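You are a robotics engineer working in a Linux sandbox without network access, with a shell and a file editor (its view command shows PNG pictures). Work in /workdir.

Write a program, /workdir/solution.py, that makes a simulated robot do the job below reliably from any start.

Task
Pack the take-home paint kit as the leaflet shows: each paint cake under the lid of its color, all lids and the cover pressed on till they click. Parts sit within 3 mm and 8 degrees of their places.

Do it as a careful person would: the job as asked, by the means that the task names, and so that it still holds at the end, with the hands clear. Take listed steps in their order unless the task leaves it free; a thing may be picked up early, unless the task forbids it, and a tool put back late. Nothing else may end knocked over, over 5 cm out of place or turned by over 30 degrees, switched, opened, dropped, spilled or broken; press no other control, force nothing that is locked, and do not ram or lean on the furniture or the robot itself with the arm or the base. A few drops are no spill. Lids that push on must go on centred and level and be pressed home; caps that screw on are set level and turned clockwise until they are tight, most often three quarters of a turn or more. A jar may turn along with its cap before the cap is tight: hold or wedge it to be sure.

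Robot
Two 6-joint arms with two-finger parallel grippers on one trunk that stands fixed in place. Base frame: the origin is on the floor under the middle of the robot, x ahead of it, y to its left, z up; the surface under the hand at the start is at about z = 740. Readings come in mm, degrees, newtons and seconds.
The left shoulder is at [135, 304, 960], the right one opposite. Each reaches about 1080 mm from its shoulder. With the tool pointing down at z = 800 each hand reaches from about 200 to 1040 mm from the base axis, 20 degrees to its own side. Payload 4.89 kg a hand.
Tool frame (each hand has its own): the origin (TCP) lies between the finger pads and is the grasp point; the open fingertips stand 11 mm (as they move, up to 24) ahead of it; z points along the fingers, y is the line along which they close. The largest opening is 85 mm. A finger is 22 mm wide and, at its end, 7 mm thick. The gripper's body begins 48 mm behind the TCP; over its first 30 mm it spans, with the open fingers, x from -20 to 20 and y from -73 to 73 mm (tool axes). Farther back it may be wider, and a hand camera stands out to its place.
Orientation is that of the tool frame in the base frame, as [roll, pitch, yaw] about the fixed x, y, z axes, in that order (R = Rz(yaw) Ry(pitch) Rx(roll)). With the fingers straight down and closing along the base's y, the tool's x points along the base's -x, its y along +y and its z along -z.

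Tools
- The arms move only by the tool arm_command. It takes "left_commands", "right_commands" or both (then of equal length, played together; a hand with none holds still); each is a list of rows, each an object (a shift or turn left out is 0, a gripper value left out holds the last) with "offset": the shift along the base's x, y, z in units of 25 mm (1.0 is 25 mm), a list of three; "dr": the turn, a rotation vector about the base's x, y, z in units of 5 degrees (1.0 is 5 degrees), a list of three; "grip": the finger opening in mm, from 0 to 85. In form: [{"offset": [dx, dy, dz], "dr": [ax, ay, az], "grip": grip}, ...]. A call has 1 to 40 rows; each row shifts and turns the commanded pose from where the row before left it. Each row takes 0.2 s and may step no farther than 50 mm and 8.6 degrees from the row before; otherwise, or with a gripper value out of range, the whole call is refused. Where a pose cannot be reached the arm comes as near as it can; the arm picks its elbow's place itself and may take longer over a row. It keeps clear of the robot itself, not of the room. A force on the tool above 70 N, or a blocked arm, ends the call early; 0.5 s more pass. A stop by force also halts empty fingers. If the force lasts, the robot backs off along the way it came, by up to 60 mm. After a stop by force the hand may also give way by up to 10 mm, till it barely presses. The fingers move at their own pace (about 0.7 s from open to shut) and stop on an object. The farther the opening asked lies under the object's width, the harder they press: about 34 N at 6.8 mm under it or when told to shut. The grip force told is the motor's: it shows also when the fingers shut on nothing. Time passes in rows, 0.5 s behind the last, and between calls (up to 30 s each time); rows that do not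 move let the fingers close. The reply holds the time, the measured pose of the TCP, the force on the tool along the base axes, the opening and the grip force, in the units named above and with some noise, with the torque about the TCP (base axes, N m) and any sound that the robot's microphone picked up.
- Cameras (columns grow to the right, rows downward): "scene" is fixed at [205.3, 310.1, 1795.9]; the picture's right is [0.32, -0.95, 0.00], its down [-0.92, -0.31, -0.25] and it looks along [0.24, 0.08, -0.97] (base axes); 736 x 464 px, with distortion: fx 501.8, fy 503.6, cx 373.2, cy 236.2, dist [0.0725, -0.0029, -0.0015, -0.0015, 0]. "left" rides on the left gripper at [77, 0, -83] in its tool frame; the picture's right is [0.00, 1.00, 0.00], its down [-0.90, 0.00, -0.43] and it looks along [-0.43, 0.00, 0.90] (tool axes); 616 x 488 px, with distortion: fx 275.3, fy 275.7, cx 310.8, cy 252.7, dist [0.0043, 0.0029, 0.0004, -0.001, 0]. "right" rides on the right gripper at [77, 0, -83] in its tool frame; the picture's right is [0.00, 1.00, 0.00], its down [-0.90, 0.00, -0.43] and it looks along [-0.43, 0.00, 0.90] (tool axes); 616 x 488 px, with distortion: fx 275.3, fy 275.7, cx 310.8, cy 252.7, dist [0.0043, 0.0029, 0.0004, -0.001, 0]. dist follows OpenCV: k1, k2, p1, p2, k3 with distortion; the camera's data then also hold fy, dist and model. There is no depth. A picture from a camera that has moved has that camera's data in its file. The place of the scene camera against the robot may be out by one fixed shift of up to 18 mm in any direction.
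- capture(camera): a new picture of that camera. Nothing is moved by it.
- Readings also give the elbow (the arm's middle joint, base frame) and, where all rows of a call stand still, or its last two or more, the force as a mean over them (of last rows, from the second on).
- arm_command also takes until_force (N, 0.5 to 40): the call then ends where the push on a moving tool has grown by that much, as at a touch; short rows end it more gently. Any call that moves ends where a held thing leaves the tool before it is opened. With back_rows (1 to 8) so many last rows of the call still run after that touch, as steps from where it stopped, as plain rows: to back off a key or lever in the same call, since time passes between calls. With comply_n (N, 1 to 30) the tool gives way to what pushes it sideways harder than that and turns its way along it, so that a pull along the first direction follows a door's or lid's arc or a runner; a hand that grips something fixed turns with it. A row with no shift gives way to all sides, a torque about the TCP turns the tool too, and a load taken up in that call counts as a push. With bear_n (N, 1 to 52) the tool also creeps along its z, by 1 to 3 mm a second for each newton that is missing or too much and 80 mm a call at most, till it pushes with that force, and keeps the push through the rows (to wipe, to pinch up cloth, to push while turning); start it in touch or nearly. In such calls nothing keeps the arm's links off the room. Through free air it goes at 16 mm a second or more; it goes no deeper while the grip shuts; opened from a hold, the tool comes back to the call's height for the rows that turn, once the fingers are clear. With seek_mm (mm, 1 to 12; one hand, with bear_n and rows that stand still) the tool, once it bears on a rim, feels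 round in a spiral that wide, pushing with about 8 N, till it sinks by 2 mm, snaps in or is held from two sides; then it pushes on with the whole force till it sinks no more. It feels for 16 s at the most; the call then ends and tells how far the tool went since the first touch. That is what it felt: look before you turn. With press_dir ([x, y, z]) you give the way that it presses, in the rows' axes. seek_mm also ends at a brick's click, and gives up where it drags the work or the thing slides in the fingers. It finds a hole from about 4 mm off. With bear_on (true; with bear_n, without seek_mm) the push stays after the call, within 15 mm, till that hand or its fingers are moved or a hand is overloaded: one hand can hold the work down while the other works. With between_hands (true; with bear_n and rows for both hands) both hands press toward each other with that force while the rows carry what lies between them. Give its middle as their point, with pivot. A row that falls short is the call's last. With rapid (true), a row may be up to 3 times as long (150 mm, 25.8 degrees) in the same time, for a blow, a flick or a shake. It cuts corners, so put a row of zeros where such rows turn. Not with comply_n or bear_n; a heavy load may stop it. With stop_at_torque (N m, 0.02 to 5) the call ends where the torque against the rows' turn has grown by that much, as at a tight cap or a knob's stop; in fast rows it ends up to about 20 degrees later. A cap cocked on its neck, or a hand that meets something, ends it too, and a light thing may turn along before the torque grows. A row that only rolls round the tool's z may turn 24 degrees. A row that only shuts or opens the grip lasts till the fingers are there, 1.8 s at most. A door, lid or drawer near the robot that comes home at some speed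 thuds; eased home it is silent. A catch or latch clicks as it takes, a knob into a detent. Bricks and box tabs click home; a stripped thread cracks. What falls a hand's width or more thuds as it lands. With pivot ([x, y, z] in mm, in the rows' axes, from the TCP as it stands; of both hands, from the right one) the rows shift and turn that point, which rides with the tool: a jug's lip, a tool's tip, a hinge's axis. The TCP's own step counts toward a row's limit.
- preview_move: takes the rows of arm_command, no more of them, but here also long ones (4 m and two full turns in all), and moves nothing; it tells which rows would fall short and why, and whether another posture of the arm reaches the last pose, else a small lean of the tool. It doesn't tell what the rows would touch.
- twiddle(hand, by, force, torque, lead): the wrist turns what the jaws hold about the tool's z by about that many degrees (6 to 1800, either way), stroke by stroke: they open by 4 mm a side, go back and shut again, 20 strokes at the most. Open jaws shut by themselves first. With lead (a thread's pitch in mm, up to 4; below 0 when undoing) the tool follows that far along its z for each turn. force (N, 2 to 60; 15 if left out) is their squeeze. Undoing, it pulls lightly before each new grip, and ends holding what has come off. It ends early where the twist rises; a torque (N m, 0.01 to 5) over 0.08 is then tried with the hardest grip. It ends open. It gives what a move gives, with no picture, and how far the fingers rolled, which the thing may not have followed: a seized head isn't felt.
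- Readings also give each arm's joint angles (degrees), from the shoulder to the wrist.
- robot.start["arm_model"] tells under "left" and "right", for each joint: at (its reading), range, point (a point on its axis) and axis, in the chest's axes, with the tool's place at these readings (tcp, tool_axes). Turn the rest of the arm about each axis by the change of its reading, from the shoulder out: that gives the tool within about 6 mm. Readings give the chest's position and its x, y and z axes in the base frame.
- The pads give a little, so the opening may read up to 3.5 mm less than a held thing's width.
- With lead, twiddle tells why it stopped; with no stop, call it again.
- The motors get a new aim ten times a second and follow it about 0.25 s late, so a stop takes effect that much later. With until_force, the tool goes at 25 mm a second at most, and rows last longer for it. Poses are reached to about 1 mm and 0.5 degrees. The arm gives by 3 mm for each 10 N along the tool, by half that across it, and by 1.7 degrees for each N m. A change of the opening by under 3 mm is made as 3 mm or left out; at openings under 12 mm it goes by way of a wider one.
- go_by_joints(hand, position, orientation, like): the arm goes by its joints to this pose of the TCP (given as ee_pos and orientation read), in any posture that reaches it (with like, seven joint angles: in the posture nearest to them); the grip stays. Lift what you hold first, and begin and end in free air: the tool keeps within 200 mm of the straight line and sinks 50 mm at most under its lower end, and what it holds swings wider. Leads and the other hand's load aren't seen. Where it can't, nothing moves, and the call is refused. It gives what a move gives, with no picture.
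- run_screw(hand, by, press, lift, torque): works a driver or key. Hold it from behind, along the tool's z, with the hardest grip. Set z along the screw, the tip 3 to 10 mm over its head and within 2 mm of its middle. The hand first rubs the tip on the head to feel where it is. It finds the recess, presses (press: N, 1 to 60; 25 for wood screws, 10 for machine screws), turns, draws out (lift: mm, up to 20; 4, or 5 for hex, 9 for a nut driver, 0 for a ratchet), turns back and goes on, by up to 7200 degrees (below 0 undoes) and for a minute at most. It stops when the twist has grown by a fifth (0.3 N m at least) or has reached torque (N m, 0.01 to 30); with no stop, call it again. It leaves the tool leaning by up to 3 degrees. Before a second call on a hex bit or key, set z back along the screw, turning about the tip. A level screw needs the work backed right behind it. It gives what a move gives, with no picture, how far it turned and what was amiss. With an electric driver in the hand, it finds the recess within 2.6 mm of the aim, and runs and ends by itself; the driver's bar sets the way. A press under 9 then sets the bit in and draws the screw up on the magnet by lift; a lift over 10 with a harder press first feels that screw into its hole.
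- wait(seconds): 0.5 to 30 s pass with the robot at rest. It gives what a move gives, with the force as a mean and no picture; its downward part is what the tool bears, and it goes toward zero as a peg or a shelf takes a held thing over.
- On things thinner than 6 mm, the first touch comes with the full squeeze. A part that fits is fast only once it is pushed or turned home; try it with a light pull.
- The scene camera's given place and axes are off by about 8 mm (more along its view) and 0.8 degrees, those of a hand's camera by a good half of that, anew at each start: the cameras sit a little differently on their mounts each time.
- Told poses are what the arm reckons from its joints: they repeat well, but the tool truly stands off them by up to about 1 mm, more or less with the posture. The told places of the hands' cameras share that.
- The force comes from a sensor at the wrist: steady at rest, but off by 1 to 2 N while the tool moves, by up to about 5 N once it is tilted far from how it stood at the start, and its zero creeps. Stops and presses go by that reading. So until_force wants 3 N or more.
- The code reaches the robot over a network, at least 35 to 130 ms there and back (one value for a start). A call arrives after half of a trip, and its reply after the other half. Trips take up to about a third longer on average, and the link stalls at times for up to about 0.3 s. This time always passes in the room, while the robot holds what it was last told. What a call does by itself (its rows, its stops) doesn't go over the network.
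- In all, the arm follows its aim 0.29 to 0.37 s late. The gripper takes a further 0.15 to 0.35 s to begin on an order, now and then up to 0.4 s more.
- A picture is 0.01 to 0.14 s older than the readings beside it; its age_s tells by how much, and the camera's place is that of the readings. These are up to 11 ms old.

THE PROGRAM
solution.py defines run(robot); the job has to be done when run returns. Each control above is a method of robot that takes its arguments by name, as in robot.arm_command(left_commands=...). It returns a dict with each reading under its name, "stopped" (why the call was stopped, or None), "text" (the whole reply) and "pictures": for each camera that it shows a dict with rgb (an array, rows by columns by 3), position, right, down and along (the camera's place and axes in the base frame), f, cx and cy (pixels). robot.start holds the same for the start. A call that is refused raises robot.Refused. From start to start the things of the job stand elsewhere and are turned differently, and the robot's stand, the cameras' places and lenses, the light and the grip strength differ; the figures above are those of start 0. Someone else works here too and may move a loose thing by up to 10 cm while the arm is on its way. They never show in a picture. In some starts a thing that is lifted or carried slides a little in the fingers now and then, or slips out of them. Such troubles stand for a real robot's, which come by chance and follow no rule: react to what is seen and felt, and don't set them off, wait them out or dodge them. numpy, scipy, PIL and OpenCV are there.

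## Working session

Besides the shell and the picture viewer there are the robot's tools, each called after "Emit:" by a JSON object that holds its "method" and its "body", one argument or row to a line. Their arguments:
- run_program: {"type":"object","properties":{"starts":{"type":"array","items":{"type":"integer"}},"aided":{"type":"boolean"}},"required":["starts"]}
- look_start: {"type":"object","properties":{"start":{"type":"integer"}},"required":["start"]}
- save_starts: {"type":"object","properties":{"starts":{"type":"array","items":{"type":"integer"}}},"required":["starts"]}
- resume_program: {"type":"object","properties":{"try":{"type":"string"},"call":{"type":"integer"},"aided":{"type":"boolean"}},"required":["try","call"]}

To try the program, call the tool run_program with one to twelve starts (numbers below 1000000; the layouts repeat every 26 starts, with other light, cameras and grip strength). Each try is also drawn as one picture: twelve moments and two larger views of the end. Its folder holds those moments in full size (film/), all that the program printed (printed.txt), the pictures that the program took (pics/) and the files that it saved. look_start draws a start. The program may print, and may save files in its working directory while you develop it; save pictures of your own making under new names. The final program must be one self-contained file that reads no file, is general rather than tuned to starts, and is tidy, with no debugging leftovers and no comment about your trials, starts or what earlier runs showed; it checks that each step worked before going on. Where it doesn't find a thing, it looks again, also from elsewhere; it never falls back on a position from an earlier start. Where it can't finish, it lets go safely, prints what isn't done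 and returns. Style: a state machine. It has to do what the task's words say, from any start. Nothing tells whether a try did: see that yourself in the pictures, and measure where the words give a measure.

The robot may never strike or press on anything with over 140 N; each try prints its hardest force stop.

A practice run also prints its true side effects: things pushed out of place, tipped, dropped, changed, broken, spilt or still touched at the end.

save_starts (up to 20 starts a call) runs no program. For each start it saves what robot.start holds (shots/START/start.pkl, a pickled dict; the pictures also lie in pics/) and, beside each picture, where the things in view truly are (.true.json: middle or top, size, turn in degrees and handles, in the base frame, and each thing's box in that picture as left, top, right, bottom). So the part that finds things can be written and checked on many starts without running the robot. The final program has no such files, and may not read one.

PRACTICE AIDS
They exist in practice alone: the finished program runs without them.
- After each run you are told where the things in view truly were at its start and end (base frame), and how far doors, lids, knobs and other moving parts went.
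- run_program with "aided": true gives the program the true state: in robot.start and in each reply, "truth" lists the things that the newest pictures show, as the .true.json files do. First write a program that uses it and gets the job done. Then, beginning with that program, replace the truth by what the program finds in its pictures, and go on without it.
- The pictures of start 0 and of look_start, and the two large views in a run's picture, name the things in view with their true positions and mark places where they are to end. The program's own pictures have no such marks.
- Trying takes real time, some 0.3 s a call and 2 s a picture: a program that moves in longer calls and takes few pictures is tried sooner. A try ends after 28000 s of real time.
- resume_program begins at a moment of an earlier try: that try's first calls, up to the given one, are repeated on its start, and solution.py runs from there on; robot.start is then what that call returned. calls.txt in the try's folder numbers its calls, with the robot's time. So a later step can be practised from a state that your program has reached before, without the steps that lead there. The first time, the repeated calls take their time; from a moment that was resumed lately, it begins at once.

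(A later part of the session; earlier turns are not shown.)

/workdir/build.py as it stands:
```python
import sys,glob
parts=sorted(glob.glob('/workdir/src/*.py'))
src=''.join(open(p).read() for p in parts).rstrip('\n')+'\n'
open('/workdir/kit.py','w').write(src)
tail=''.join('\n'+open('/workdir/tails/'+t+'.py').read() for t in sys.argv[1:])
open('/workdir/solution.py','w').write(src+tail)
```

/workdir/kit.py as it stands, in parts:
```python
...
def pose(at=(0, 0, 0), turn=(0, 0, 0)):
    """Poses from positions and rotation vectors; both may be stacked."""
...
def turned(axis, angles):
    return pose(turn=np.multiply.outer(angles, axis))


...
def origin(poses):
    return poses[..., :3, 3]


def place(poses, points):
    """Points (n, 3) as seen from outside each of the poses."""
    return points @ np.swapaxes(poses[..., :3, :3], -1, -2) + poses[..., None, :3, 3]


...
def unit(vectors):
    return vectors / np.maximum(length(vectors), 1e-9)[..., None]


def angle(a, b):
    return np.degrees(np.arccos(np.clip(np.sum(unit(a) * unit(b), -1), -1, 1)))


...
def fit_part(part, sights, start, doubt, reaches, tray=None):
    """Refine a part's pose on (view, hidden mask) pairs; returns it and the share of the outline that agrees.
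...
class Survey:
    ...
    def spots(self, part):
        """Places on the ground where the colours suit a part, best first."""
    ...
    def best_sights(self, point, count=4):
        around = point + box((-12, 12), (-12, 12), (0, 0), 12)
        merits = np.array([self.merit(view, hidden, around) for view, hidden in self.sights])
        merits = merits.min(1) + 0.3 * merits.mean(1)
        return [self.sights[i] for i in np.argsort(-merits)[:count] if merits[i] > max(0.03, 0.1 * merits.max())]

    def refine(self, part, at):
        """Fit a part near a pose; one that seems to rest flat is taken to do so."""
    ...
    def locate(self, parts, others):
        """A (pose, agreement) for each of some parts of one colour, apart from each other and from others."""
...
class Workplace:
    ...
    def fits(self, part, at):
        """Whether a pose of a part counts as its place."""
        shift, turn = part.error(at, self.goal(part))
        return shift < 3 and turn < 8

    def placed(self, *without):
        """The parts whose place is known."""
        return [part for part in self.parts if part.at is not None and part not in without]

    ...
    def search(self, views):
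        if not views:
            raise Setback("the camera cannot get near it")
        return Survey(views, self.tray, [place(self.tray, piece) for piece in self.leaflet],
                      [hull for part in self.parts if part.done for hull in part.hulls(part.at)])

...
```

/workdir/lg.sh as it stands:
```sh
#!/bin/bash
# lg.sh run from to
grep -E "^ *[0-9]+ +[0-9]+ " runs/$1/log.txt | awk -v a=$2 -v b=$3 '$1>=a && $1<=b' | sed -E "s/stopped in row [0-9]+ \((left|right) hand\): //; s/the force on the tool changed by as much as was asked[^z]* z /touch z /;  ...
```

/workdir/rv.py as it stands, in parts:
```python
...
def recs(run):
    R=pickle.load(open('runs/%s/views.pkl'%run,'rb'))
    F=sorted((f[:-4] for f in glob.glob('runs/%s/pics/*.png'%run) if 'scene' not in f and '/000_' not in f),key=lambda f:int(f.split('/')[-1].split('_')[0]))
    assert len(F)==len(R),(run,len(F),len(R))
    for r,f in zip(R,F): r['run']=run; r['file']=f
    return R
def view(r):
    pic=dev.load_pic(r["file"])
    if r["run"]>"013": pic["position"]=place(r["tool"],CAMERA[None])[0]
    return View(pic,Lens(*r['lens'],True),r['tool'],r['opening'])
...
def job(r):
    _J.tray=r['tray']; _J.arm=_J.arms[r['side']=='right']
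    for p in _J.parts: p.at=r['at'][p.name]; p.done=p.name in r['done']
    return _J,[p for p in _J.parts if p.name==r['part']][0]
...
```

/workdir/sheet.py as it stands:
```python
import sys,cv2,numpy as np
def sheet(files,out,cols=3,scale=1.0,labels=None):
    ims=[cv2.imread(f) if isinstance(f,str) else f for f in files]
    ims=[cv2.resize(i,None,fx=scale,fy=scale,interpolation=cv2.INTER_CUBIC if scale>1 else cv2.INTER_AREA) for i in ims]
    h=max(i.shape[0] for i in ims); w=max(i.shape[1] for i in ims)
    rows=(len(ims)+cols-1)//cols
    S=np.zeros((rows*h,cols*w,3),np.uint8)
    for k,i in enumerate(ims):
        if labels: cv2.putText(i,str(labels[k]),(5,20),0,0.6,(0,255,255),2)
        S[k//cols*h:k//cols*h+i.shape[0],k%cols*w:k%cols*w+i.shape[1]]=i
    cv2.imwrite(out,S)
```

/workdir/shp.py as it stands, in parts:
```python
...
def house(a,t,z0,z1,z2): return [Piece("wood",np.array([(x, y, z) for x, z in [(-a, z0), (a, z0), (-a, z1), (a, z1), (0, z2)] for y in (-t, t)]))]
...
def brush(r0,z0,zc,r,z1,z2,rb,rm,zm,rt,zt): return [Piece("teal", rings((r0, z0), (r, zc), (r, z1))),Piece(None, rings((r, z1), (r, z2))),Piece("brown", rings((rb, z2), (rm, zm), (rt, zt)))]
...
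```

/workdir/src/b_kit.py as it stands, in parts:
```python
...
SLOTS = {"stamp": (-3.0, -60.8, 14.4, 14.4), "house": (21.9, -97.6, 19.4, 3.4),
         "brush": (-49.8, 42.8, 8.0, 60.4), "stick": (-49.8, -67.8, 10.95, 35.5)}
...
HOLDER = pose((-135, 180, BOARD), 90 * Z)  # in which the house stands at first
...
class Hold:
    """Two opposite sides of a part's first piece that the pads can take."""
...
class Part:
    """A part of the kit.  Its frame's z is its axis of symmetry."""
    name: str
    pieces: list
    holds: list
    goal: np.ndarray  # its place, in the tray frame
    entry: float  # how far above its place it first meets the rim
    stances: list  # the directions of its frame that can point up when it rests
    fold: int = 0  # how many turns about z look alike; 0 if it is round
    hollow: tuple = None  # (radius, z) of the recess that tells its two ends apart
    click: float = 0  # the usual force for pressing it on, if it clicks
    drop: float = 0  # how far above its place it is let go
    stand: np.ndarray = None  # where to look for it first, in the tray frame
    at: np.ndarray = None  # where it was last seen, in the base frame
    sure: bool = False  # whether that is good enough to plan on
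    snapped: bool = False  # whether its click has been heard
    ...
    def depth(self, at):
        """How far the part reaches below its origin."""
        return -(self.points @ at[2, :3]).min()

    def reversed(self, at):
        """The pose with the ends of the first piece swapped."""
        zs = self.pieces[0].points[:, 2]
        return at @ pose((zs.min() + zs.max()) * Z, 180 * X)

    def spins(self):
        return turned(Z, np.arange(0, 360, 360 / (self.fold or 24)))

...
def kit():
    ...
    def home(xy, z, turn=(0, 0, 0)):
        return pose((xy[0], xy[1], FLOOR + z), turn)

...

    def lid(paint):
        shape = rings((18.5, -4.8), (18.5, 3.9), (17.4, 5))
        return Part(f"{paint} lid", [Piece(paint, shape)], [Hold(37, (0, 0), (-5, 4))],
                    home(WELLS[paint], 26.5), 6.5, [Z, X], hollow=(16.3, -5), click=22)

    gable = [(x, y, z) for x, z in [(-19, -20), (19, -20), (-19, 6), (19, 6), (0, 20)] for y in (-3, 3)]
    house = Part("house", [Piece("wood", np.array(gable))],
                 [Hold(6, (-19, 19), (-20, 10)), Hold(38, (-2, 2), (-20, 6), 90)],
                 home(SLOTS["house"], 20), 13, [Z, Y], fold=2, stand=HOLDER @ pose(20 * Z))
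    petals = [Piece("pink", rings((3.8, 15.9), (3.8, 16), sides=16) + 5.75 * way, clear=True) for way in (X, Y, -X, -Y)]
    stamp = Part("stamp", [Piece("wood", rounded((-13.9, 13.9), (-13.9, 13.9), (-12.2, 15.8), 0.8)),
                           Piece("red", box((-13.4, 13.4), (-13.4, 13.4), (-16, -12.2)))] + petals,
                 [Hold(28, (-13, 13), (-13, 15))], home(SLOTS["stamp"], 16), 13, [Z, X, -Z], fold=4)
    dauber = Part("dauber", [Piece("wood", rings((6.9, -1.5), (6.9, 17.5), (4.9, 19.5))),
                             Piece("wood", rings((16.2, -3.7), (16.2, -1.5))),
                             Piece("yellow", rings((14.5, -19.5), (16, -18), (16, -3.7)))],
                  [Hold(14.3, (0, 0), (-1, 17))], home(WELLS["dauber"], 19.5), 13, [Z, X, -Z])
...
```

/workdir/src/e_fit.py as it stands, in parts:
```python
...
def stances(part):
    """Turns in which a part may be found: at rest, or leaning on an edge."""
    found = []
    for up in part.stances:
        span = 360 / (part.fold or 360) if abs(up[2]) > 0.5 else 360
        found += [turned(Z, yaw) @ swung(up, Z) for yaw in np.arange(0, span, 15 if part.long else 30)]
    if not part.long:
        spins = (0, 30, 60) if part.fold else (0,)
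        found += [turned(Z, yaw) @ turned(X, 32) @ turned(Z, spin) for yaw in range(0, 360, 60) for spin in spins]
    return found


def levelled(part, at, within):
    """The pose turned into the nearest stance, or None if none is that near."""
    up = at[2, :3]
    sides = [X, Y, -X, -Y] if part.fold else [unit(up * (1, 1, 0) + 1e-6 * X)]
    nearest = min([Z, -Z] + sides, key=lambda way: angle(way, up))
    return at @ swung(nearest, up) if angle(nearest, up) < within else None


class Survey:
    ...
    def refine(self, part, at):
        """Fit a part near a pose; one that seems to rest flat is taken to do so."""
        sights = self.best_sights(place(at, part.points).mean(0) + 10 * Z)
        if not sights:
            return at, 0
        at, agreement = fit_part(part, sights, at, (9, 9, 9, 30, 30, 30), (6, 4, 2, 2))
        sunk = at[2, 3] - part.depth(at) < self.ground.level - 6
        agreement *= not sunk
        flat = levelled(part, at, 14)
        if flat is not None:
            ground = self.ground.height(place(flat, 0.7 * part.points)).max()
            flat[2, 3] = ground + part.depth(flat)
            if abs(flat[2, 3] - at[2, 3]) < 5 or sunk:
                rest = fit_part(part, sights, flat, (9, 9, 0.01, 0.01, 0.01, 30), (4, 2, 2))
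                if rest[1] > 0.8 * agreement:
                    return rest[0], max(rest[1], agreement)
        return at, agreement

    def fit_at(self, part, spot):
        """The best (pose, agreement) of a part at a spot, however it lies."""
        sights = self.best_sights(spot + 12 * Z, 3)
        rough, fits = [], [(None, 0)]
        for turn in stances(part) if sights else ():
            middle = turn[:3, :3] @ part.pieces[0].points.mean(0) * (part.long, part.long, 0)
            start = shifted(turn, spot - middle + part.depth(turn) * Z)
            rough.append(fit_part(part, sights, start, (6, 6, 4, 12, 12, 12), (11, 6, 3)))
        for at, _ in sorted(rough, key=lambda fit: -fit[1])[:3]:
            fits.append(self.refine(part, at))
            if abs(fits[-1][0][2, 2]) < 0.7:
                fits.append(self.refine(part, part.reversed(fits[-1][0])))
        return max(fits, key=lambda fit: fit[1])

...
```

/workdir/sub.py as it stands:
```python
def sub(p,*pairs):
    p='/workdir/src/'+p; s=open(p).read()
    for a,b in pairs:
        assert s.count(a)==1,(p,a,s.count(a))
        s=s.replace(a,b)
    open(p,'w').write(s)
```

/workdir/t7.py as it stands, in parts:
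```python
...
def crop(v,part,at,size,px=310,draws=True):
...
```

View /workdir/v/a.png

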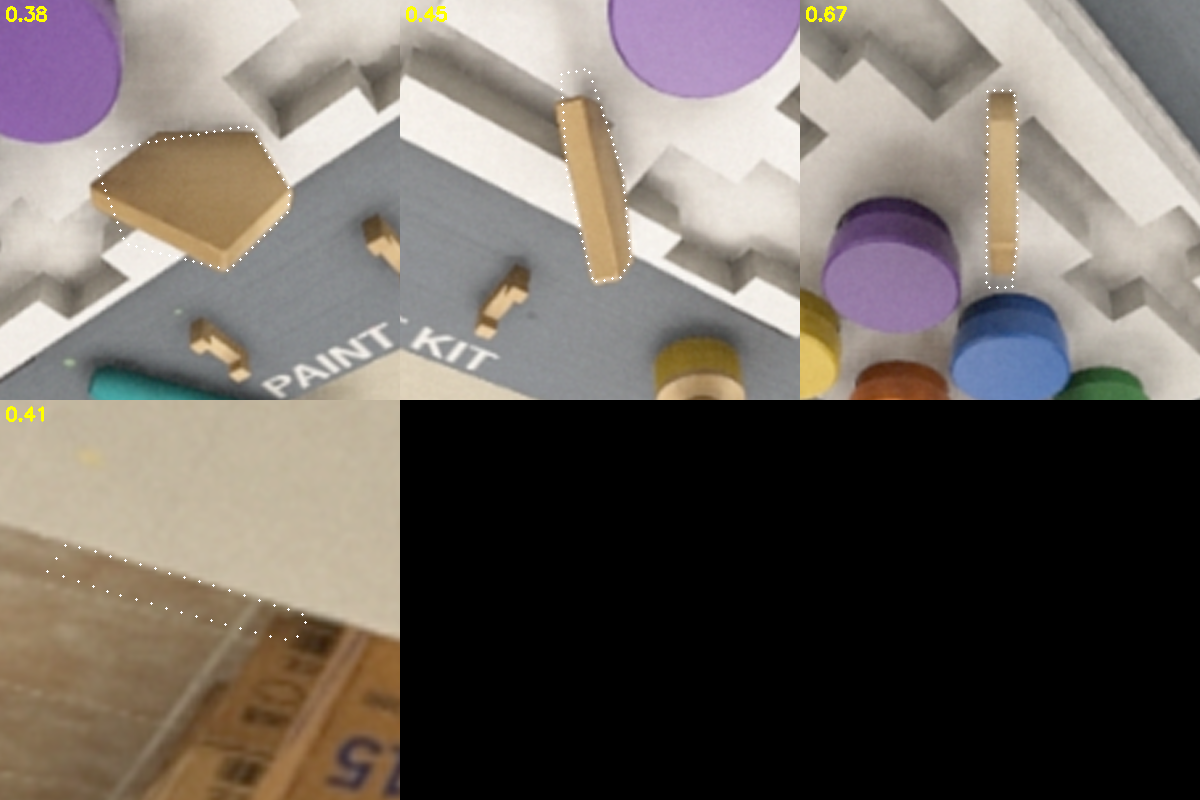

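```bash
cd /workdir && ./lg.sh 021_start19 322 372; echo; ./lg.sh 021_start8 325 425; echo;  ./lg.sh 021_start7 465 495
```

```text
 324 592 locate house 0.83 [879.9 357.8 771.6] tilt 0
 324 592 find house -> PLAN at [879.9 357.8 771.6] tilt 0 TRUE d=[-0.1 0.8 -0.4] tilt 0
 324 592 plan house -> AIM l 3.2 w6 tilt 0/0 inc 0 open 17/9 el 57/57
 326 597 aim 0.00 [0. 0. 0. 0. 0. 0.]
 326 597 aim house -> GRASP at [879.9 357.8 771.6] tilt 0 TRUE d=[-0.1 0.8 -0.4] tilt 0
 329 603 grasp house -> CARRY opening 6.1
 331 607 DROP house [834.4 107.9 840.2]
 331 607 !! carry house Setback('the arm was stopped: DROP')
 332 608 recover house -> FIND 
 338 618 locate house 0.40 [638.2 279. 745.4] tilt 111
 338 618 !! find house Setback('it is no longer where it was')
 339 620 recover house -> FIND 
 355 641 locate brush 0.74 [759.8 223.9 764.7] tilt 90
 355 641 locate cover 0.84 [1135.4 373.6 808.6] tilt 0
 355 641 locate stick 0.74 [1005.6 486.4 762.2] tilt 90
 355 641 locate house 0.78 [815.5 167.8 769.7] tilt 126
 355 641 locate stamp 0.58 [534.5 -72.1 767.6] tilt 0
 355 641 locate dauber 0.72 [713.9 -153.9 771.1] tilt 0
 355 641 survey house -> CHOOSE 
 361 658 locate house 0.53 [690.8 328.7 750.5] tilt 106
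 367 668 locate house 0.38 [566.4 226.2 761.4] tilt 14
 367 668 !! find house Setback('it is no longer where it was')
 368 670 recover house -> FIND 

 326 553 locate house 0.80 [369.7 725.8 772.6] tilt 0
 326 553 find house -> PLAN at [369.7 725.8 772.6] tilt 0 TRUE d=[-0.3 0.8 0.6] tilt 0
 326 553 plan house -> AIM l 3.2 w6 tilt 0/0 inc 0 open 17/9 el 133/128
 328 557 aim 0.00 [0. 0. 0. 0. 0. 0.]
 328 557 aim house -> GRASP at [369.7 725.8 772.6] tilt 0 TRUE d=[-0.3 0.8 0.6] tilt 0
 331 562 grasp house -> CARRY opening 6.0
 333 567 DROP house [513.5 517. 867.7]
 333 567 !! carry house Setback('the arm was stopped: DROP')
 334 568 recover house -> FIND 
 340 578 locate house 0.71 [462.9 503.4 773.6] tilt 90
 346 590 locate house 0.70 [462.8 503.3 773.6] tilt 90
 346 590 find house -> PLAN at [462.8 503.3 773.6] tilt 90 TRUE d=[-0.2 1.3 0.6] tilt 90
 346 590 plan house -> AIM l SIDE 29.8 w38 tilt 0/0 inc 0 open 17/9 el 137/121
 348 596 aim 0.66 [-0.3 0.2 -0. 0. 0. -0.4]
 348 596 aim house -> GRASP at [462.5 503.4 773.6] tilt 89 TRUE d=[-0.5 1.4 0.6] tilt 90
 351 603 grasp house -> CARRY opening 38.0
 353 605 fit house 0.79* 0.81 0.82 [-0.6 0.2 -0.1 -0.3 0.7 0.1]
 356 609 {uf: 5} touch z 777.4 F [-0.2, 0.7, 0.5] 
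 356 610 insert house -> RELEASE rest [0.2 0.4 0.4 0.1 -0. 0.2]
 364 628 locate house 0.80 [509. 171.9 755.6] tilt 89
 364 628 find house -> PLAN at [509. 171.9 755.6] tilt 89 TRUE d=[1. 0.9 0.6] tilt 90
 364 628 plan house -> AIM l SIDE 29.6 w38 tilt 0/0 inc 0 open 17/9 el 121/121
 366 630 aim 0.69 [-0.5 -0.1 -0. 0. 0. -0.]
 366 630 aim house -> GRASP at [508.6 171.8 755.6] tilt 89 TRUE d=[0.6 0.8 0.6] tilt 90
 369 636 grasp house -> CARRY opening 38.0
 371 637 fit house 0.78* 0.81 0.81 [-0.6 0.1 -0. -0.1 1.2 -0.1]
 374 641 {uf: 5} touch z 776.7 F [-0.1, 0.5, 0.9] 
 374 643 insert house -> RELEASE rest [0.5 -0.1 0.2 -0.1 0.2 0.2]
 382 661 locate house 0.75 [509. 171.8 755.6] tilt 90
 382 661 find house -> PLAN at [509. 171.8 755.6] tilt 90 TRUE d=[-0. 0.8 0.6] tilt 90
 382 661 plan house -> AIM l SIDE 29.6 w38 tilt 0/0 inc 0 open 17/9 el 121/121
 384 664 aim 0.73 [0.1 -0.1 -0. 0. 0. -0.2]
 384 664 aim house -> GRASP at [509. 171.7 755.6] tilt 89 TRUE d=[0. 0.7 0.6] tilt 90
 387 670 grasp house -> CARRY opening 38.0
 389 670 fit house 0.80* 0.82 0.82 [-0. 0.2 0.2 -0. 1.4 -0.1]
 392 674 {uf: 5} touch z 777.6 F [-0.6, 0.7, 0.8] 
 392 675 insert house -> RELEASE rest [-0.2 0.1 0.5 0.2 0.2 0.4]
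 400 694 locate house 0.81 [508.6 171.4 755.6] tilt 89
 400 694 find house -> PLAN at [508.6 171.4 755.6] tilt 89 TRUE d=[0.6 0.4 0.6] tilt 90
 400 694 plan house -> AIM l SIDE 29.6 w38 tilt 0/0 inc 0 open 17/9 el 121/121
 402 696 aim 0.66 [-0.3 -0. -0. 0. 0. -0.1]
 402 696 aim house -> GRASP at [508.3 171.3 755.6] tilt 89 TRUE d=[0.3 0.3 0.6] tilt 90
 405 702 grasp house -> CARRY opening 38.0
 407 704 fit house 0.80* 0.81 0.82 [-0.1 0.2 0.2 -0.1 1.2 0.1]
 410 707 {uf: 5} touch z 777.4 F [0.1, 0.1, 0.6] 
 410 708 insert house -> RELEASE rest [-0.6 -0. 0.1 0.2 0.2 0.3]
 418 727 locate house 0.76 [508.1 171.6 755.6] tilt 89
 418 727 find house -> PLAN at [508.1 171.7 755.6] tilt 89 TRUE d=[1.1 0.7 0.6] tilt 90
 418 727 plan house -> AIM l SIDE 29.6 w38 tilt 0/0 inc 0 open 17/9 el 121/121
 420 729 aim 0.69 [0.4 0.1 -0. 0. 0. -0.1]
 420 729 aim house -> GRASP at [508.4 171.7 755.6] tilt 89 TRUE d=[1.4 0.7 0.6] tilt 90
 423 735 grasp house -> CARRY opening 38.0
 425 736 fit house 0.82* 0.81 0.81 [0.2 0.1 0.3 -0. 0.9 -0.1]

 467 866 locate brush 0.66 [725.7 116.6 764.9] tilt 90
 467 866 find brush -> PLAN at [725.7 116.6 764.9] tilt 90 TRUE d=[0.7 0.6 -0.1] tilt 0
 467 866 plan brush -> AIM l 8.5 w15 tilt 0/0 inc 0 open 17/4 el 80/59
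 469 870 aim 0.70 [0.1 -0.3 -0. -0. 0. 0.1]
 469 870 aim brush -> GRASP at [725.7 116.3 764.9] tilt 90 TRUE d=[0.7 0.3 -0.1] tilt 0
 472 876 grasp brush -> CARRY opening 14.7
 474 878 DROP brush [833.1 118.6 835.]
 474 878 !! carry brush Setback('it slipped out of the fingers')
 475 880 recover brush -> FIND 
 481 892 locate brush 0.71 [761.5 100.2 759.5] tilt 89
 487 905 locate brush 0.65 [761.3 100.6 759.2] tilt 90
 487 905 find brush -> PLAN at [761.3 100.6 759.2] tilt 90 TRUE d=[0.3 0.6 0.2] tilt 144
 487 905 !! plan brush Setback('there is no way to take hold of it')
 488 908 recover brush -> FIND 
 494 920 locate brush 0.67 [761. 100.6 758.8] tilt 89
 494 920 find brush -> PLAN at [761. 100.6 758.8] tilt 89 TRUE d=[-0. 0.6 -0.2] tilt 144
 494 920 !! plan brush Setback('there is no way to take hold of it')
 495 922 recover brush -> FIND 
```

```bash
cd /workdir && grep -h -E "^.*!!" runs/0{17,18,19,20}_*/log.txt | sed -E 's/^ *[0-9]+ +[0-9]+ //' | sed -E "s/row [0-9]+//" | cut -c1-100 | sort | uniq -c | sort -rn | head -50; ls runs | cut -d_ -f1 | uniq -c
```

```text
     21 !! press orange lid Setback('it did not click')
     11 !! press purple lid Setback('it did not click')
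     11 !! press blue lid Setback('it did not click')
     10 !! plan brush Setback('there is no way to take hold of it')
      4 !! find red cake Setback('it is no longer where it was')
      2 !! slide cover Setback('it cannot be brought to its place')
      2 !! grasp blue lid Setback('the fingers did not close on it')
      2 !! carry dauber Setback('the arm was stopped: stopped in  (left hand): the held thing left the tool;
      2 !! aim yellow cake Setback('it is not where it was')
      2 !! aim dauber Setback('it is not where it was')
      1 !! grasp green lid Setback('the fingers did not close on it')
      1 !! find orange lid Setback('it is no longer where it was')
      1 !! carry yellow lid Setback('the arm was stopped: stopped in  (left hand): the held thing left the t
      1 !! carry yellow cake Setback('the arm was stopped: stopped in  (right hand): the held thing left the
      1 !! carry stamp Setback('the arm was stopped: stopped in  (left hand): the held thing left the tool; 
      1 !! carry green lid Setback('the arm was stopped: stopped in  (right hand): the held thing left the t
      1 !! carry green lid Setback('the arm was stopped: stopped in  (left hand): the held thing left the to
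      1 !! carry dauber Setback('the arm was stopped: stopped in  (right hand): the held thing left the tool
      1 !! carry cover Setback('the arm was stopped: stopped in  (left hand): the held thing left the tool; 
      1 !! aim green lid Setback('it is not where it was')
      1 !! aim blue cake Setback('it is not where it was')
      1 002
      1 004
      1 005
      1 006
      1 007
      1 008
      1 009
      2 010
     12 011
      4 012
      2 013
      2 014
      4 015
      1 016
      8 017
      1 018
      8 019
     12 020
      8 021
```

```bash
cd /workdir && python - <<'E'
from rv import *
import subprocess
for a in [('021_start19',332,338,'house'),('021_start7',482,487,'brush')]:
    R=[r for r in recs(a[0]) if a[1]<=r['n']<=a[2]]
    I=[cv2.imread(r['file']) for r in R]
    sheet(I,'v/%s.png'%a[3],3,scale=.8)
a=cv2.imread('v/house.png');b=cv2.imread('v/brush.png')
cv2.imwrite('v/a.png',np.vstack([a,b]))
E
```

```text
[ WARN:0@0.231] global loadsave.cpp:275 findDecoder imread_('runs/021_start19/pics/379_left'): can't open/read file: check file path/integrity
[ WARN:0@0.231] global loadsave.cpp:275 findDecoder imread_('runs/021_start19/pics/381_left'): can't open/read file: check file path/integrity
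[ WARN:0@0.231] global loadsave.cpp:275 findDecoder imread_('runs/021_start19/pics/384_left'): can't open/read file: check file path/integrity
Traceback (most recent call last):
  File "<stdin>", line 6, in <module>
  File "/workdir/sheet.py", line 4, in sheet
    ims=[cv2.resize(i,None,fx=scale,fy=scale,interpolation=cv2.INTER_CUBIC if scale>1 else cv2.INTER_AREA) for i in ims]
         ~~~~~~~~~~^^^^^^^^^^^^^^^^^^^^^^^^^^^^^^^^^^^^^^^^^^^^^^^^^^^^^^^^^^^^^^^^^^^^^^^^^^^^^^^^^^^^^^^
cv2.error: OpenCV(4.12.0) /io/opencv/modules/imgproc/src/resize.cpp:4208: error: (-215:Assertion failed) !ssize.empty() in function 'resize'
```

View /workdir/v/a.png

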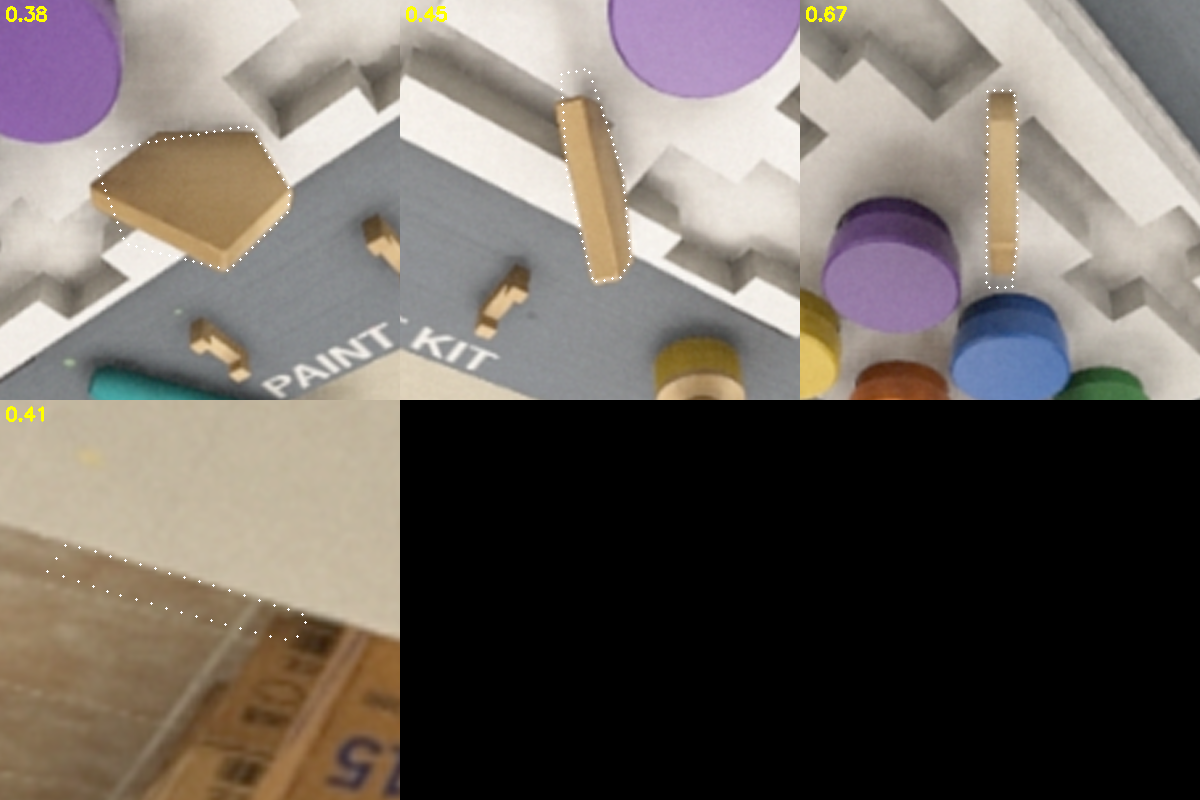

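```bash
cd /workdir && cat > raw.py <<'E'
from rv import *
import sys
I=[];L=[]
a=sys.argv[1:]
for i in range(0,len(a),3):
    for r in recs(a[i]):
        if int(a[i+1])<=r['n']<=int(a[i+2]): I.append(cv2.imread(r['file']+'.png')); L.append(r['n'])
sheet(I,'v/a.png',3,scale=.8,labels=L)
E
python raw.py 021_start19 332 338 021_start7 482 487
```

```text
(no output)
```

View /workdir/v/a.png

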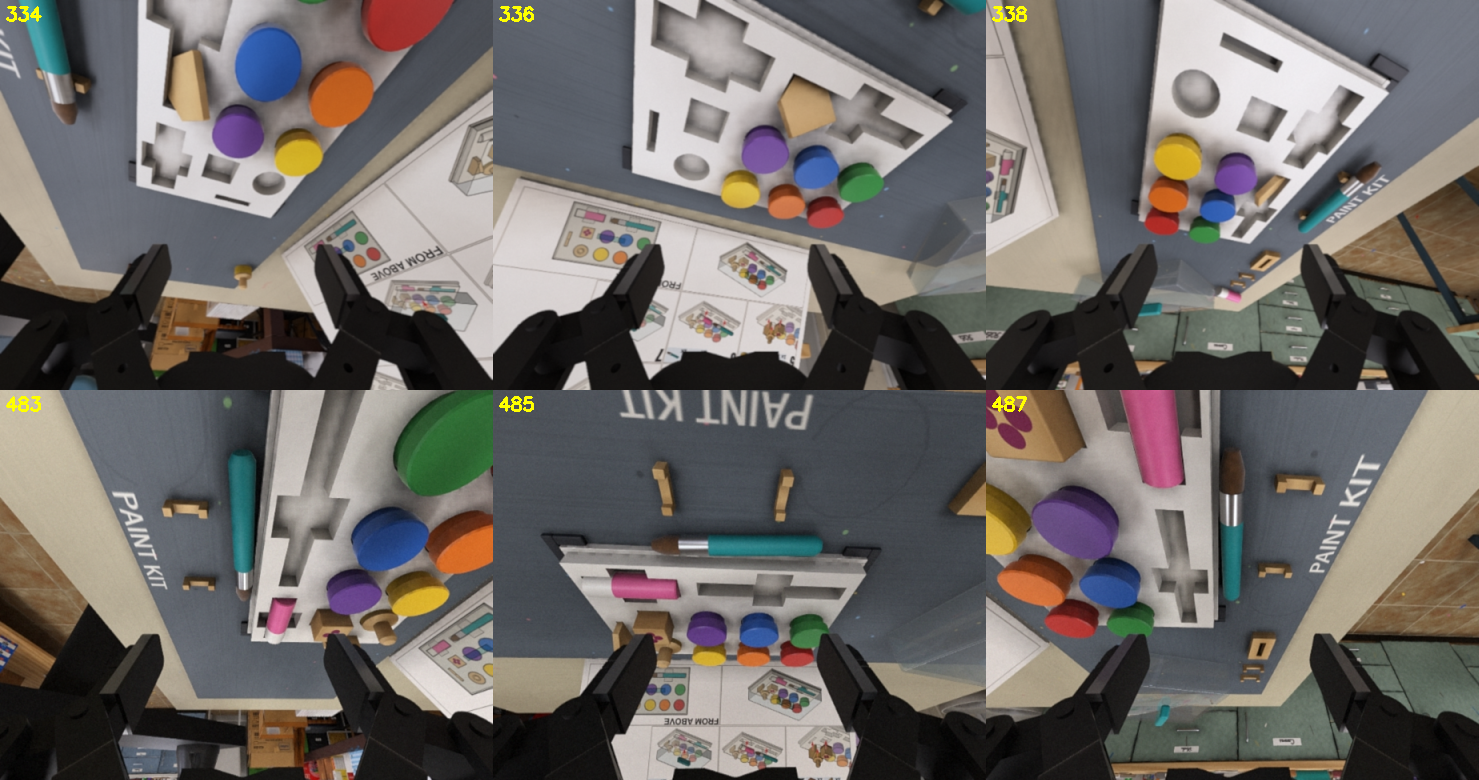

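```bash
cd /workdir && cat > t11.py <<'E'
from rv import *
import sys,time
def truth(r,name):
    T=r['truth']; T=T['things'] if isinstance(T,dict) else T
    return [t for t in T if name in t['name']]
for run,n0,n1 in [('021_start19',332,338),('021_start19',356,361),('021_start13',388,394),('021_start13',395,400),('021_start13',538,543),('021_start13',561,566),('021_start13',619,624),('021_start13',664,670),('021_start8',334,340),('021_start8',357,364),('021_start8',320,326),('021_start19',318,324)]:
    R=[r for r in recs(run) if n0<=r['n']<=n1 and r['state']=='find']; J,p=job(R[-1]); J.leaflet=[R[-1]['leaflet']]
    S=J.search([view(r) for r in R]); t=time.time()
    a=S.refine(p,p.at); b=S.locate([p],[q for q in J.placed(p)])[0]
    T=[t for r in R for t in truth(r,'house')][-1:]
    print(run,n0,'exp',origin(p.at),'true',[(t['centre'],t['tilt']) for t in T],'spots',[s[:2].round() for s in S.spots(p)[:3]])
    for at,g in(a,b):
        if at is not None: print('     ',origin(at),round(angle(at[:3,2],Z)),'%.2f'%g)
    print('     t',round(time.time()-t,1))
E
python t11.py
```

```text
021_start19 332 exp [834.  108.2 789.6] true [([816.0, 167.0, 771.0], 126)] spots [array([820., 165.]), array([ 710., -166.]), array([ 676., -243.])]
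      [834.  108.2 789.6] 0 0.00
      [638.2 279.  745.4] 112 0.40
     t 0.5
021_start19 356 exp [815.5 167.8 769.7] true [([816.0, 167.0, 771.0], 126)] spots [array([820., 169.]), array([ 710., -162.]), array([545., -60.])]
      [815.2 168.8 771.6] 122 0.37
      [690.8 328.7 750.5] 106 0.53
     t 0.6
021_start13 388 exp [793.7 -97.3 790.6] true [([766.0, -20.0, 786.0], 144)] spots [array([774., -19.]), array([649., -34.]), array([613., 104.])]
      [793.7 -97.3 790.6] 1 0.00
      [767.2 -20.9 792.5] 17 0.63
     t 0.6
021_start13 395 exp [767.2 -20.9 792.5] true [([766.0, -20.0, 786.0], 144)] spots [array([770., -19.]), array([662., -34.]), array([494., -10.])]
      [767.  -21.1 792.8] 18 0.56
      [767.  -21.2 792.9] 18 0.56
     t 0.7
021_start13 538 exp [473.6 -26.5 750.4] true [([757.0, -125.0, 773.0], 144)] spots [array([433., -33.]), array([456., -10.]), array([494.,  28.])]
      [475.6 -23.3 750.2] 121 0.05
      [385.5 -89.3 752.9] 35 0.34
     t 1.1
021_start13 561 exp [ 759.6 -125.9  790.6] true [([757.0, -125.0, 773.0], 144)] spots [array([ 761., -130.]), array([635., 125.]), array([430., -77.])]
      [ 758.8 -128.   789.5] 1 0.45
      [428.8 -84.6 760.7] 38 0.47
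     t 0.6
021_start13 619 exp [ 758.2 -128.   790.4] true [([757.0, -125.0, 773.0], 144)] spots [array([ 761., -130.]), array([635., 125.]), array([428., -80.])]
      [ 758.7 -128.1  790.4] 0 0.47
      [ 758.7 -128.1  790.4] 0 0.47
     t 0.6
021_start13 664 exp [ 689.8 -262.3  772.4] true [([687.0, -261.0, 768.0], 144)] spots [array([ 688., -261.]), array([ 410., -432.]), array([558.,  41.])]
      [ 687.7 -261.7  772.4] 0 0.48
      [ 688.1 -261.7  775.3] 17 0.52
     t 0.4
021_start8 334 exp [513.7 517.1 790.6] true [([463.0, 502.0, 773.0], 90)] spots [array([464., 502.]), array([578., 304.]), array([344., 324.])]
      [513.7 517.1 790.6] 0 0.00
      [462.9 503.4 773.6] 90 0.71
     t 0.3
021_start8 357 exp [508.8 171.8 755.6] true [([508.0, 171.0, 755.0], 90)] spots [array([513., 172.]), array([578., 313.]), array([350., 310.])]
      [509.  171.9 755.6] 90 0.80
      [509.  171.9 755.6] 90 0.80
     t 0.3
021_start8 320 exp [369.6 725.5 772.6] true [([370.0, 725.0, 772.0], 0)] spots [array([353., 727.]), array([392., 727.]), array([250., 918.])]
      [369.7 725.8 772.6] 0 0.80
      [369.7 725.8 772.6] 0 0.80
     t 0.3
021_start19 318 exp [880.  357.7 771.6] true [([880.0, 357.0, 772.0], 0)] spots [array([894., 345.]), array([864., 375.]), array([941., 583.])]
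      [879.9 357.8 771.6] 0 0.83
      [879.9 357.8 771.6] 0 0.83
     t 0.3
```

```bash
cd /workdir && cat > t12.py <<'E'
from rv import *
I=[];L=[]
for run,n0,n1 in [('021_start19',332,338),('021_start19',356,361),('021_start13',538,543),('021_start13',561,566)]:
    R=[r for r in recs(run) if n0<=r['n']<=n1 and r['state']=='find']; J,p=job(R[-1]); J.leaflet=[R[-1]['leaflet']]
    S=J.search([view(r) for r in R])
    at,g=S.locate([p],[q for q in J.placed(p)])[0]
    s=S.best_sights(origin(at)+10*Z)
    for v,h in (s+s+s)[:2]:
        I.append(crop(v,p,at,120,350)); L.append('%d %.2f of %d'%(n0,fit_part(p,[(v,h)],at,(.01,)*6,(2,))[1],len(s)))
sheet(I,'v/a.png',4,labels=L)
E
python t12.py; ./lg.sh 021_start13 515 543
```

```text
 515 936 insert brush -> RELEASE rest [-0.6 -0. -0.5 0.3 -0.3 0.1]
 518 939 fit brush 0.50 0.60* 0.57 [-2.1 -1.3 5.2 -0.5 0.3 -0.3]
 524 952 fit brush 0.55* 0.56 0.54 [-0.4 -0.3 0.3 -0.1 -0.1 -0.3]
 524 952 verify brush -> CHOOSE at [808.2 23. 764.6] tilt 89 TRUE d=[1.2 -0. 0.6] tilt 0
 531 966 fit purple lid 0.74* 0.73 0.78 [-0.4 -0.5 -0.8 0.2 0.1 -0.1]
 531 966 fit blue lid 0.81* 0.82 0.82 [-0.5 -0.4 -0.6 -0.7 0.1 0.2]
 531 966 fit green lid 0.75* 0.76 0.75 [-1.1 -0.6 -0.5 0. 0.5 0.]
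 531 966 fit yellow lid 0.78* 0.78 0.84 [-0.2 -0.9 -0.2 0.3 -0.4 0.2]
 531 966 fit orange lid 0.78* 0.74 0.77 [-0.4 -0.7 -0.4 -0.5 0. 0.1]
 531 966 fit red lid 0.71* 0.70 0.71 [-1. -0.5 -0.7 -0.6 0.3 0.]
 531 966 fit house 0.36 0.41 0.55* [-1.1 3.2 1.6 -6.1 -12.9 3.7]
 531 966 fit stamp 0.76* 0.76 0.76 [-0.5 0.3 0.3 -0.4 -0.1 0.2]
 531 966 fit dauber 0.68* 0.68 0.68 [-0.4 0.2 -0.4 -0.9 -0.1 -0.]
 531 966 fit stick 0.63* 0.64 0.64 [0.8 0. 0.6 1.1 -0.7 1.]
 531 966 fit brush 0.64* 0.66 0.66 [-0.8 -0.4 0.7 1.4 -1.7 0.3]
 531 966 inspect cover -> CHOOSE 
 537 977 locate house 0.53 [473.6 -26.5 750.4] tilt 99
 543 991 locate house 0.34 [385.5 -89.3 752.9] tilt 35
 543 991 !! find house Setback('it is no longer where it was')
```

View /workdir/v/a.png

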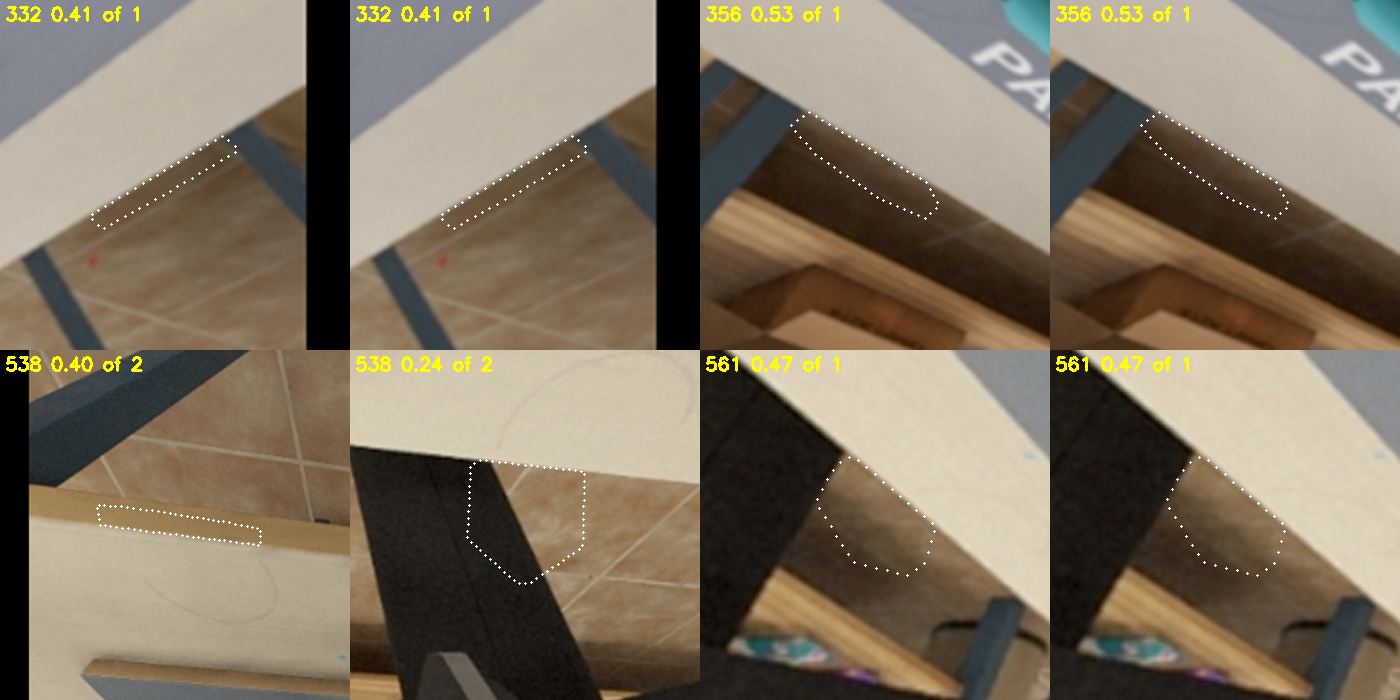

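```bash
cd /workdir && cp -r src src_bak1 && cat sub.py && python - <<'E'
from sub import sub
sub('b_kit.py',
('''    def spins(self):''','''    def lookalikes(self, at):
        """Other poses in which the outline is much the same."""
        if self.name == "house":  # a nearly regular pentagon
            return list(at @ pose(-2 * Z) @ turned(Y, [72, 144, 216, 288]) @ pose(2 * Z))
        return [self.reversed(at)] if abs(at[2, 2]) < 0.7 else []

    def spins(self):'''),
('''Hold(38, (-2, 2), (-20, 6), 90)],
                 home(SLOTS["house"], 20), 13, [Z, Y], fold=2, stand=HOLDER @ pose(20 * Z))''',
'''Hold(38, (-3, 3), (-20, 6), 90)],
                 home(SLOTS["house"], 20), 13, [Z, X, Y, unit(np.array([14, 0, -19]))], fold=2,
                 stand=HOLDER @ pose(20 * Z))'''),
('''    stances: list  # the directions of its frame that can point up when it rests''',
 '''    stances: list  # the directions of its frame that can point up when it rests, handiest first'''))
sub('e_fit.py',
('''if abs(up[2]) > 0.5 else 360''','''if abs(up[2]) > 0.99 else 360'''),
('''    sides = [X, Y, -X, -Y] if part.fold else [unit(up * (1, 1, 0) + 1e-6 * X)]
    nearest = min([Z, -Z] + sides, key=lambda way: angle(way, up))
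''','''    if part.fold:
        ways = place(part.spins(), np.array(part.stances)).reshape(-1, 3)
    else:
        ways = [Z, -Z, unit(up * (1, 1, 0) + 1e-6 * X)]
    nearest = min(ways, key=lambda way: angle(way, up))
'''),
('''        at, agreement = fit_part(part, sights, at, (9, 9, 9, 30, 30, 30), (6, 4, 2, 2))
''','''        weight = 1 if len(sights) > 1 else 0.7  # in a single picture the background can deceive
        at, agreement = fit_part(part, sights, at, (9, 9, 9, 30, 30, 30), (6, 4, 2, 2), self.tray)
'''),
('''(9, 9, 0.01, 0.01, 0.01, 30), (4, 2, 2))
                if rest[1] > 0.8 * agreement:
                    return rest[0], max(rest[1], agreement)
        return at, agreement''','''(9, 9, 0.01, 0.01, 0.01, 30), (4, 2, 2), self.tray)
                if rest[1] > 0.8 * agreement:
                    return rest[0], weight * max(rest[1], agreement)
        return at, weight * agreement'''),
('''        rough, fits = [], [(None, 0)]
        for turn in stances(part) if sights else ():
''','''        rough, fits = [], [(None, 0)]
        sinks = (0, 11) if spot[2] > self.tray[2, 3] - 6 else (0,)
        for turn, sink in product(stances(part), sinks) if sights else ():
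'''),
('''spot - middle + part.depth(turn) * Z)
            rough.append(fit_part(part, sights, start, (6, 6, 4, 12, 12, 12), (11, 6, 3)))''',
'''spot - middle + (part.depth(turn) - sink) * Z)
            rough.append(fit_part(part, sights, start, (6, 6, 4, 12, 12, 12), (11, 6, 3), self.tray))'''),
('''            if abs(fits[-1][0][2, 2]) < 0.7:
                fits.append(self.refine(part, part.reversed(fits[-1][0])))
''','''            fits += [self.refine(part, other) for other in part.lookalikes(fits[-1][0])]
'''))
E
python build.py >/dev/null; python t11.py
```

```text
def sub(p,*pairs):
    p='/workdir/src/'+p; s=open(p).read()
    for a,b in pairs:
        assert s.count(a)==1,(p,a,s.count(a))
        s=s.replace(a,b)
    open(p,'w').write(s)
021_start19 332 exp [834.  108.2 789.6] true [([816.0, 167.0, 771.0], 126)] spots [array([820., 165.]), array([ 710., -166.]), array([ 676., -243.])]
      [834.  108.2 789.6] 0 0.00
      [815.7 167.  771.3] 125 0.72
     t 0.6
021_start19 356 exp [815.5 167.8 769.7] true [([816.0, 167.0, 771.0], 126)] spots [array([820., 169.]), array([ 710., -162.]), array([545., -60.])]
      [815.5 168.1 771.5] 123 0.50
      [816.4 167.8 770.6] 126 0.53
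     t 1.3
021_start13 388 exp [793.7 -97.3 790.6] true [([766.0, -20.0, 786.0], 144)] spots [array([774., -19.]), array([649., -34.]), array([613., 104.])]
      [793.7 -97.3 790.6] 1 0.00
      [765.3 -21.2 786.5] 144 0.74
     t 0.9
021_start13 395 exp [767.2 -20.9 792.5] true [([766.0, -20.0, 786.0], 144)] spots [array([770., -19.]), array([662., -34.]), array([494., -10.])]
      [766.9 -21.1 792.6] 18 0.54
      [765.2 -21.1 786.5] 144 0.76
     t 0.8
021_start13 538 exp [473.6 -26.5 750.4] true [([757.0, -125.0, 773.0], 144)] spots [array([433., -33.]), array([456., -10.]), array([494.,  28.])]
      [475.6 -23.3 750.2] 121 0.05
      [385.5 -89.3 752.9] 35 0.34
     t 2.2
021_start13 561 exp [ 759.6 -125.9  790.6] true [([757.0, -125.0, 773.0], 144)] spots [array([ 761., -130.]), array([635., 125.]), array([430., -77.])]
      [ 758.8 -127.5  790.4] 0 0.39
      [ 756.6 -125.5  772.8] 143 0.69
     t 1.4
021_start13 619 exp [ 758.2 -128.   790.4] true [([757.0, -125.0, 773.0], 144)] spots [array([ 761., -130.]), array([635., 125.]), array([428., -80.])]
      [ 758.9 -127.9  790.4] 0 0.40
      [ 756.5 -125.8  772.9] 143 0.71
     t 0.8
021_start13 664 exp [ 689.8 -262.3  772.4] true [([687.0, -261.0, 768.0], 144)] spots [array([ 688., -261.]), array([ 410., -432.]), array([558.,  41.])]
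      [ 687.7 -261.7  772.4] 0 0.48
      [ 686.6 -261.6  768.5] 144 0.77
     t 0.5
021_start8 334 exp [513.7 517.1 790.6] true [([463.0, 502.0, 773.0], 90)] spots [array([464., 502.]), array([578., 304.]), array([344., 324.])]
      [513.7 517.1 790.6] 0 0.00
      [463.1 503.6 773.6] 90 0.76
     t 0.9
021_start8 357 exp [508.8 171.8 755.6] true [([508.0, 171.0, 755.0], 90)] spots [array([513., 172.]), array([578., 313.]), array([350., 310.])]
      [509.  171.9 755.6] 90 0.80
      [509.  171.9 755.6] 90 0.80
     t 0.6
021_start8 320 exp [369.6 725.5 772.6] true [([370.0, 725.0, 772.0], 0)] spots [array([353., 727.]), array([392., 727.]), array([250., 918.])]
      [369.7 725.8 772.6] 0 0.80
      [369.7 725.8 772.6] 0 0.81
     t 0.5
021_start19 318 exp [880.  357.7 771.6] true [([880.0, 357.0, 772.0], 0)] spots [array([894., 345.]), array([864., 375.]), array([941., 583.])]
      [879.9 357.8 771.6] 0 0.83
      [879.9 357.8 771.6] 0 0.83
     t 0.5
```

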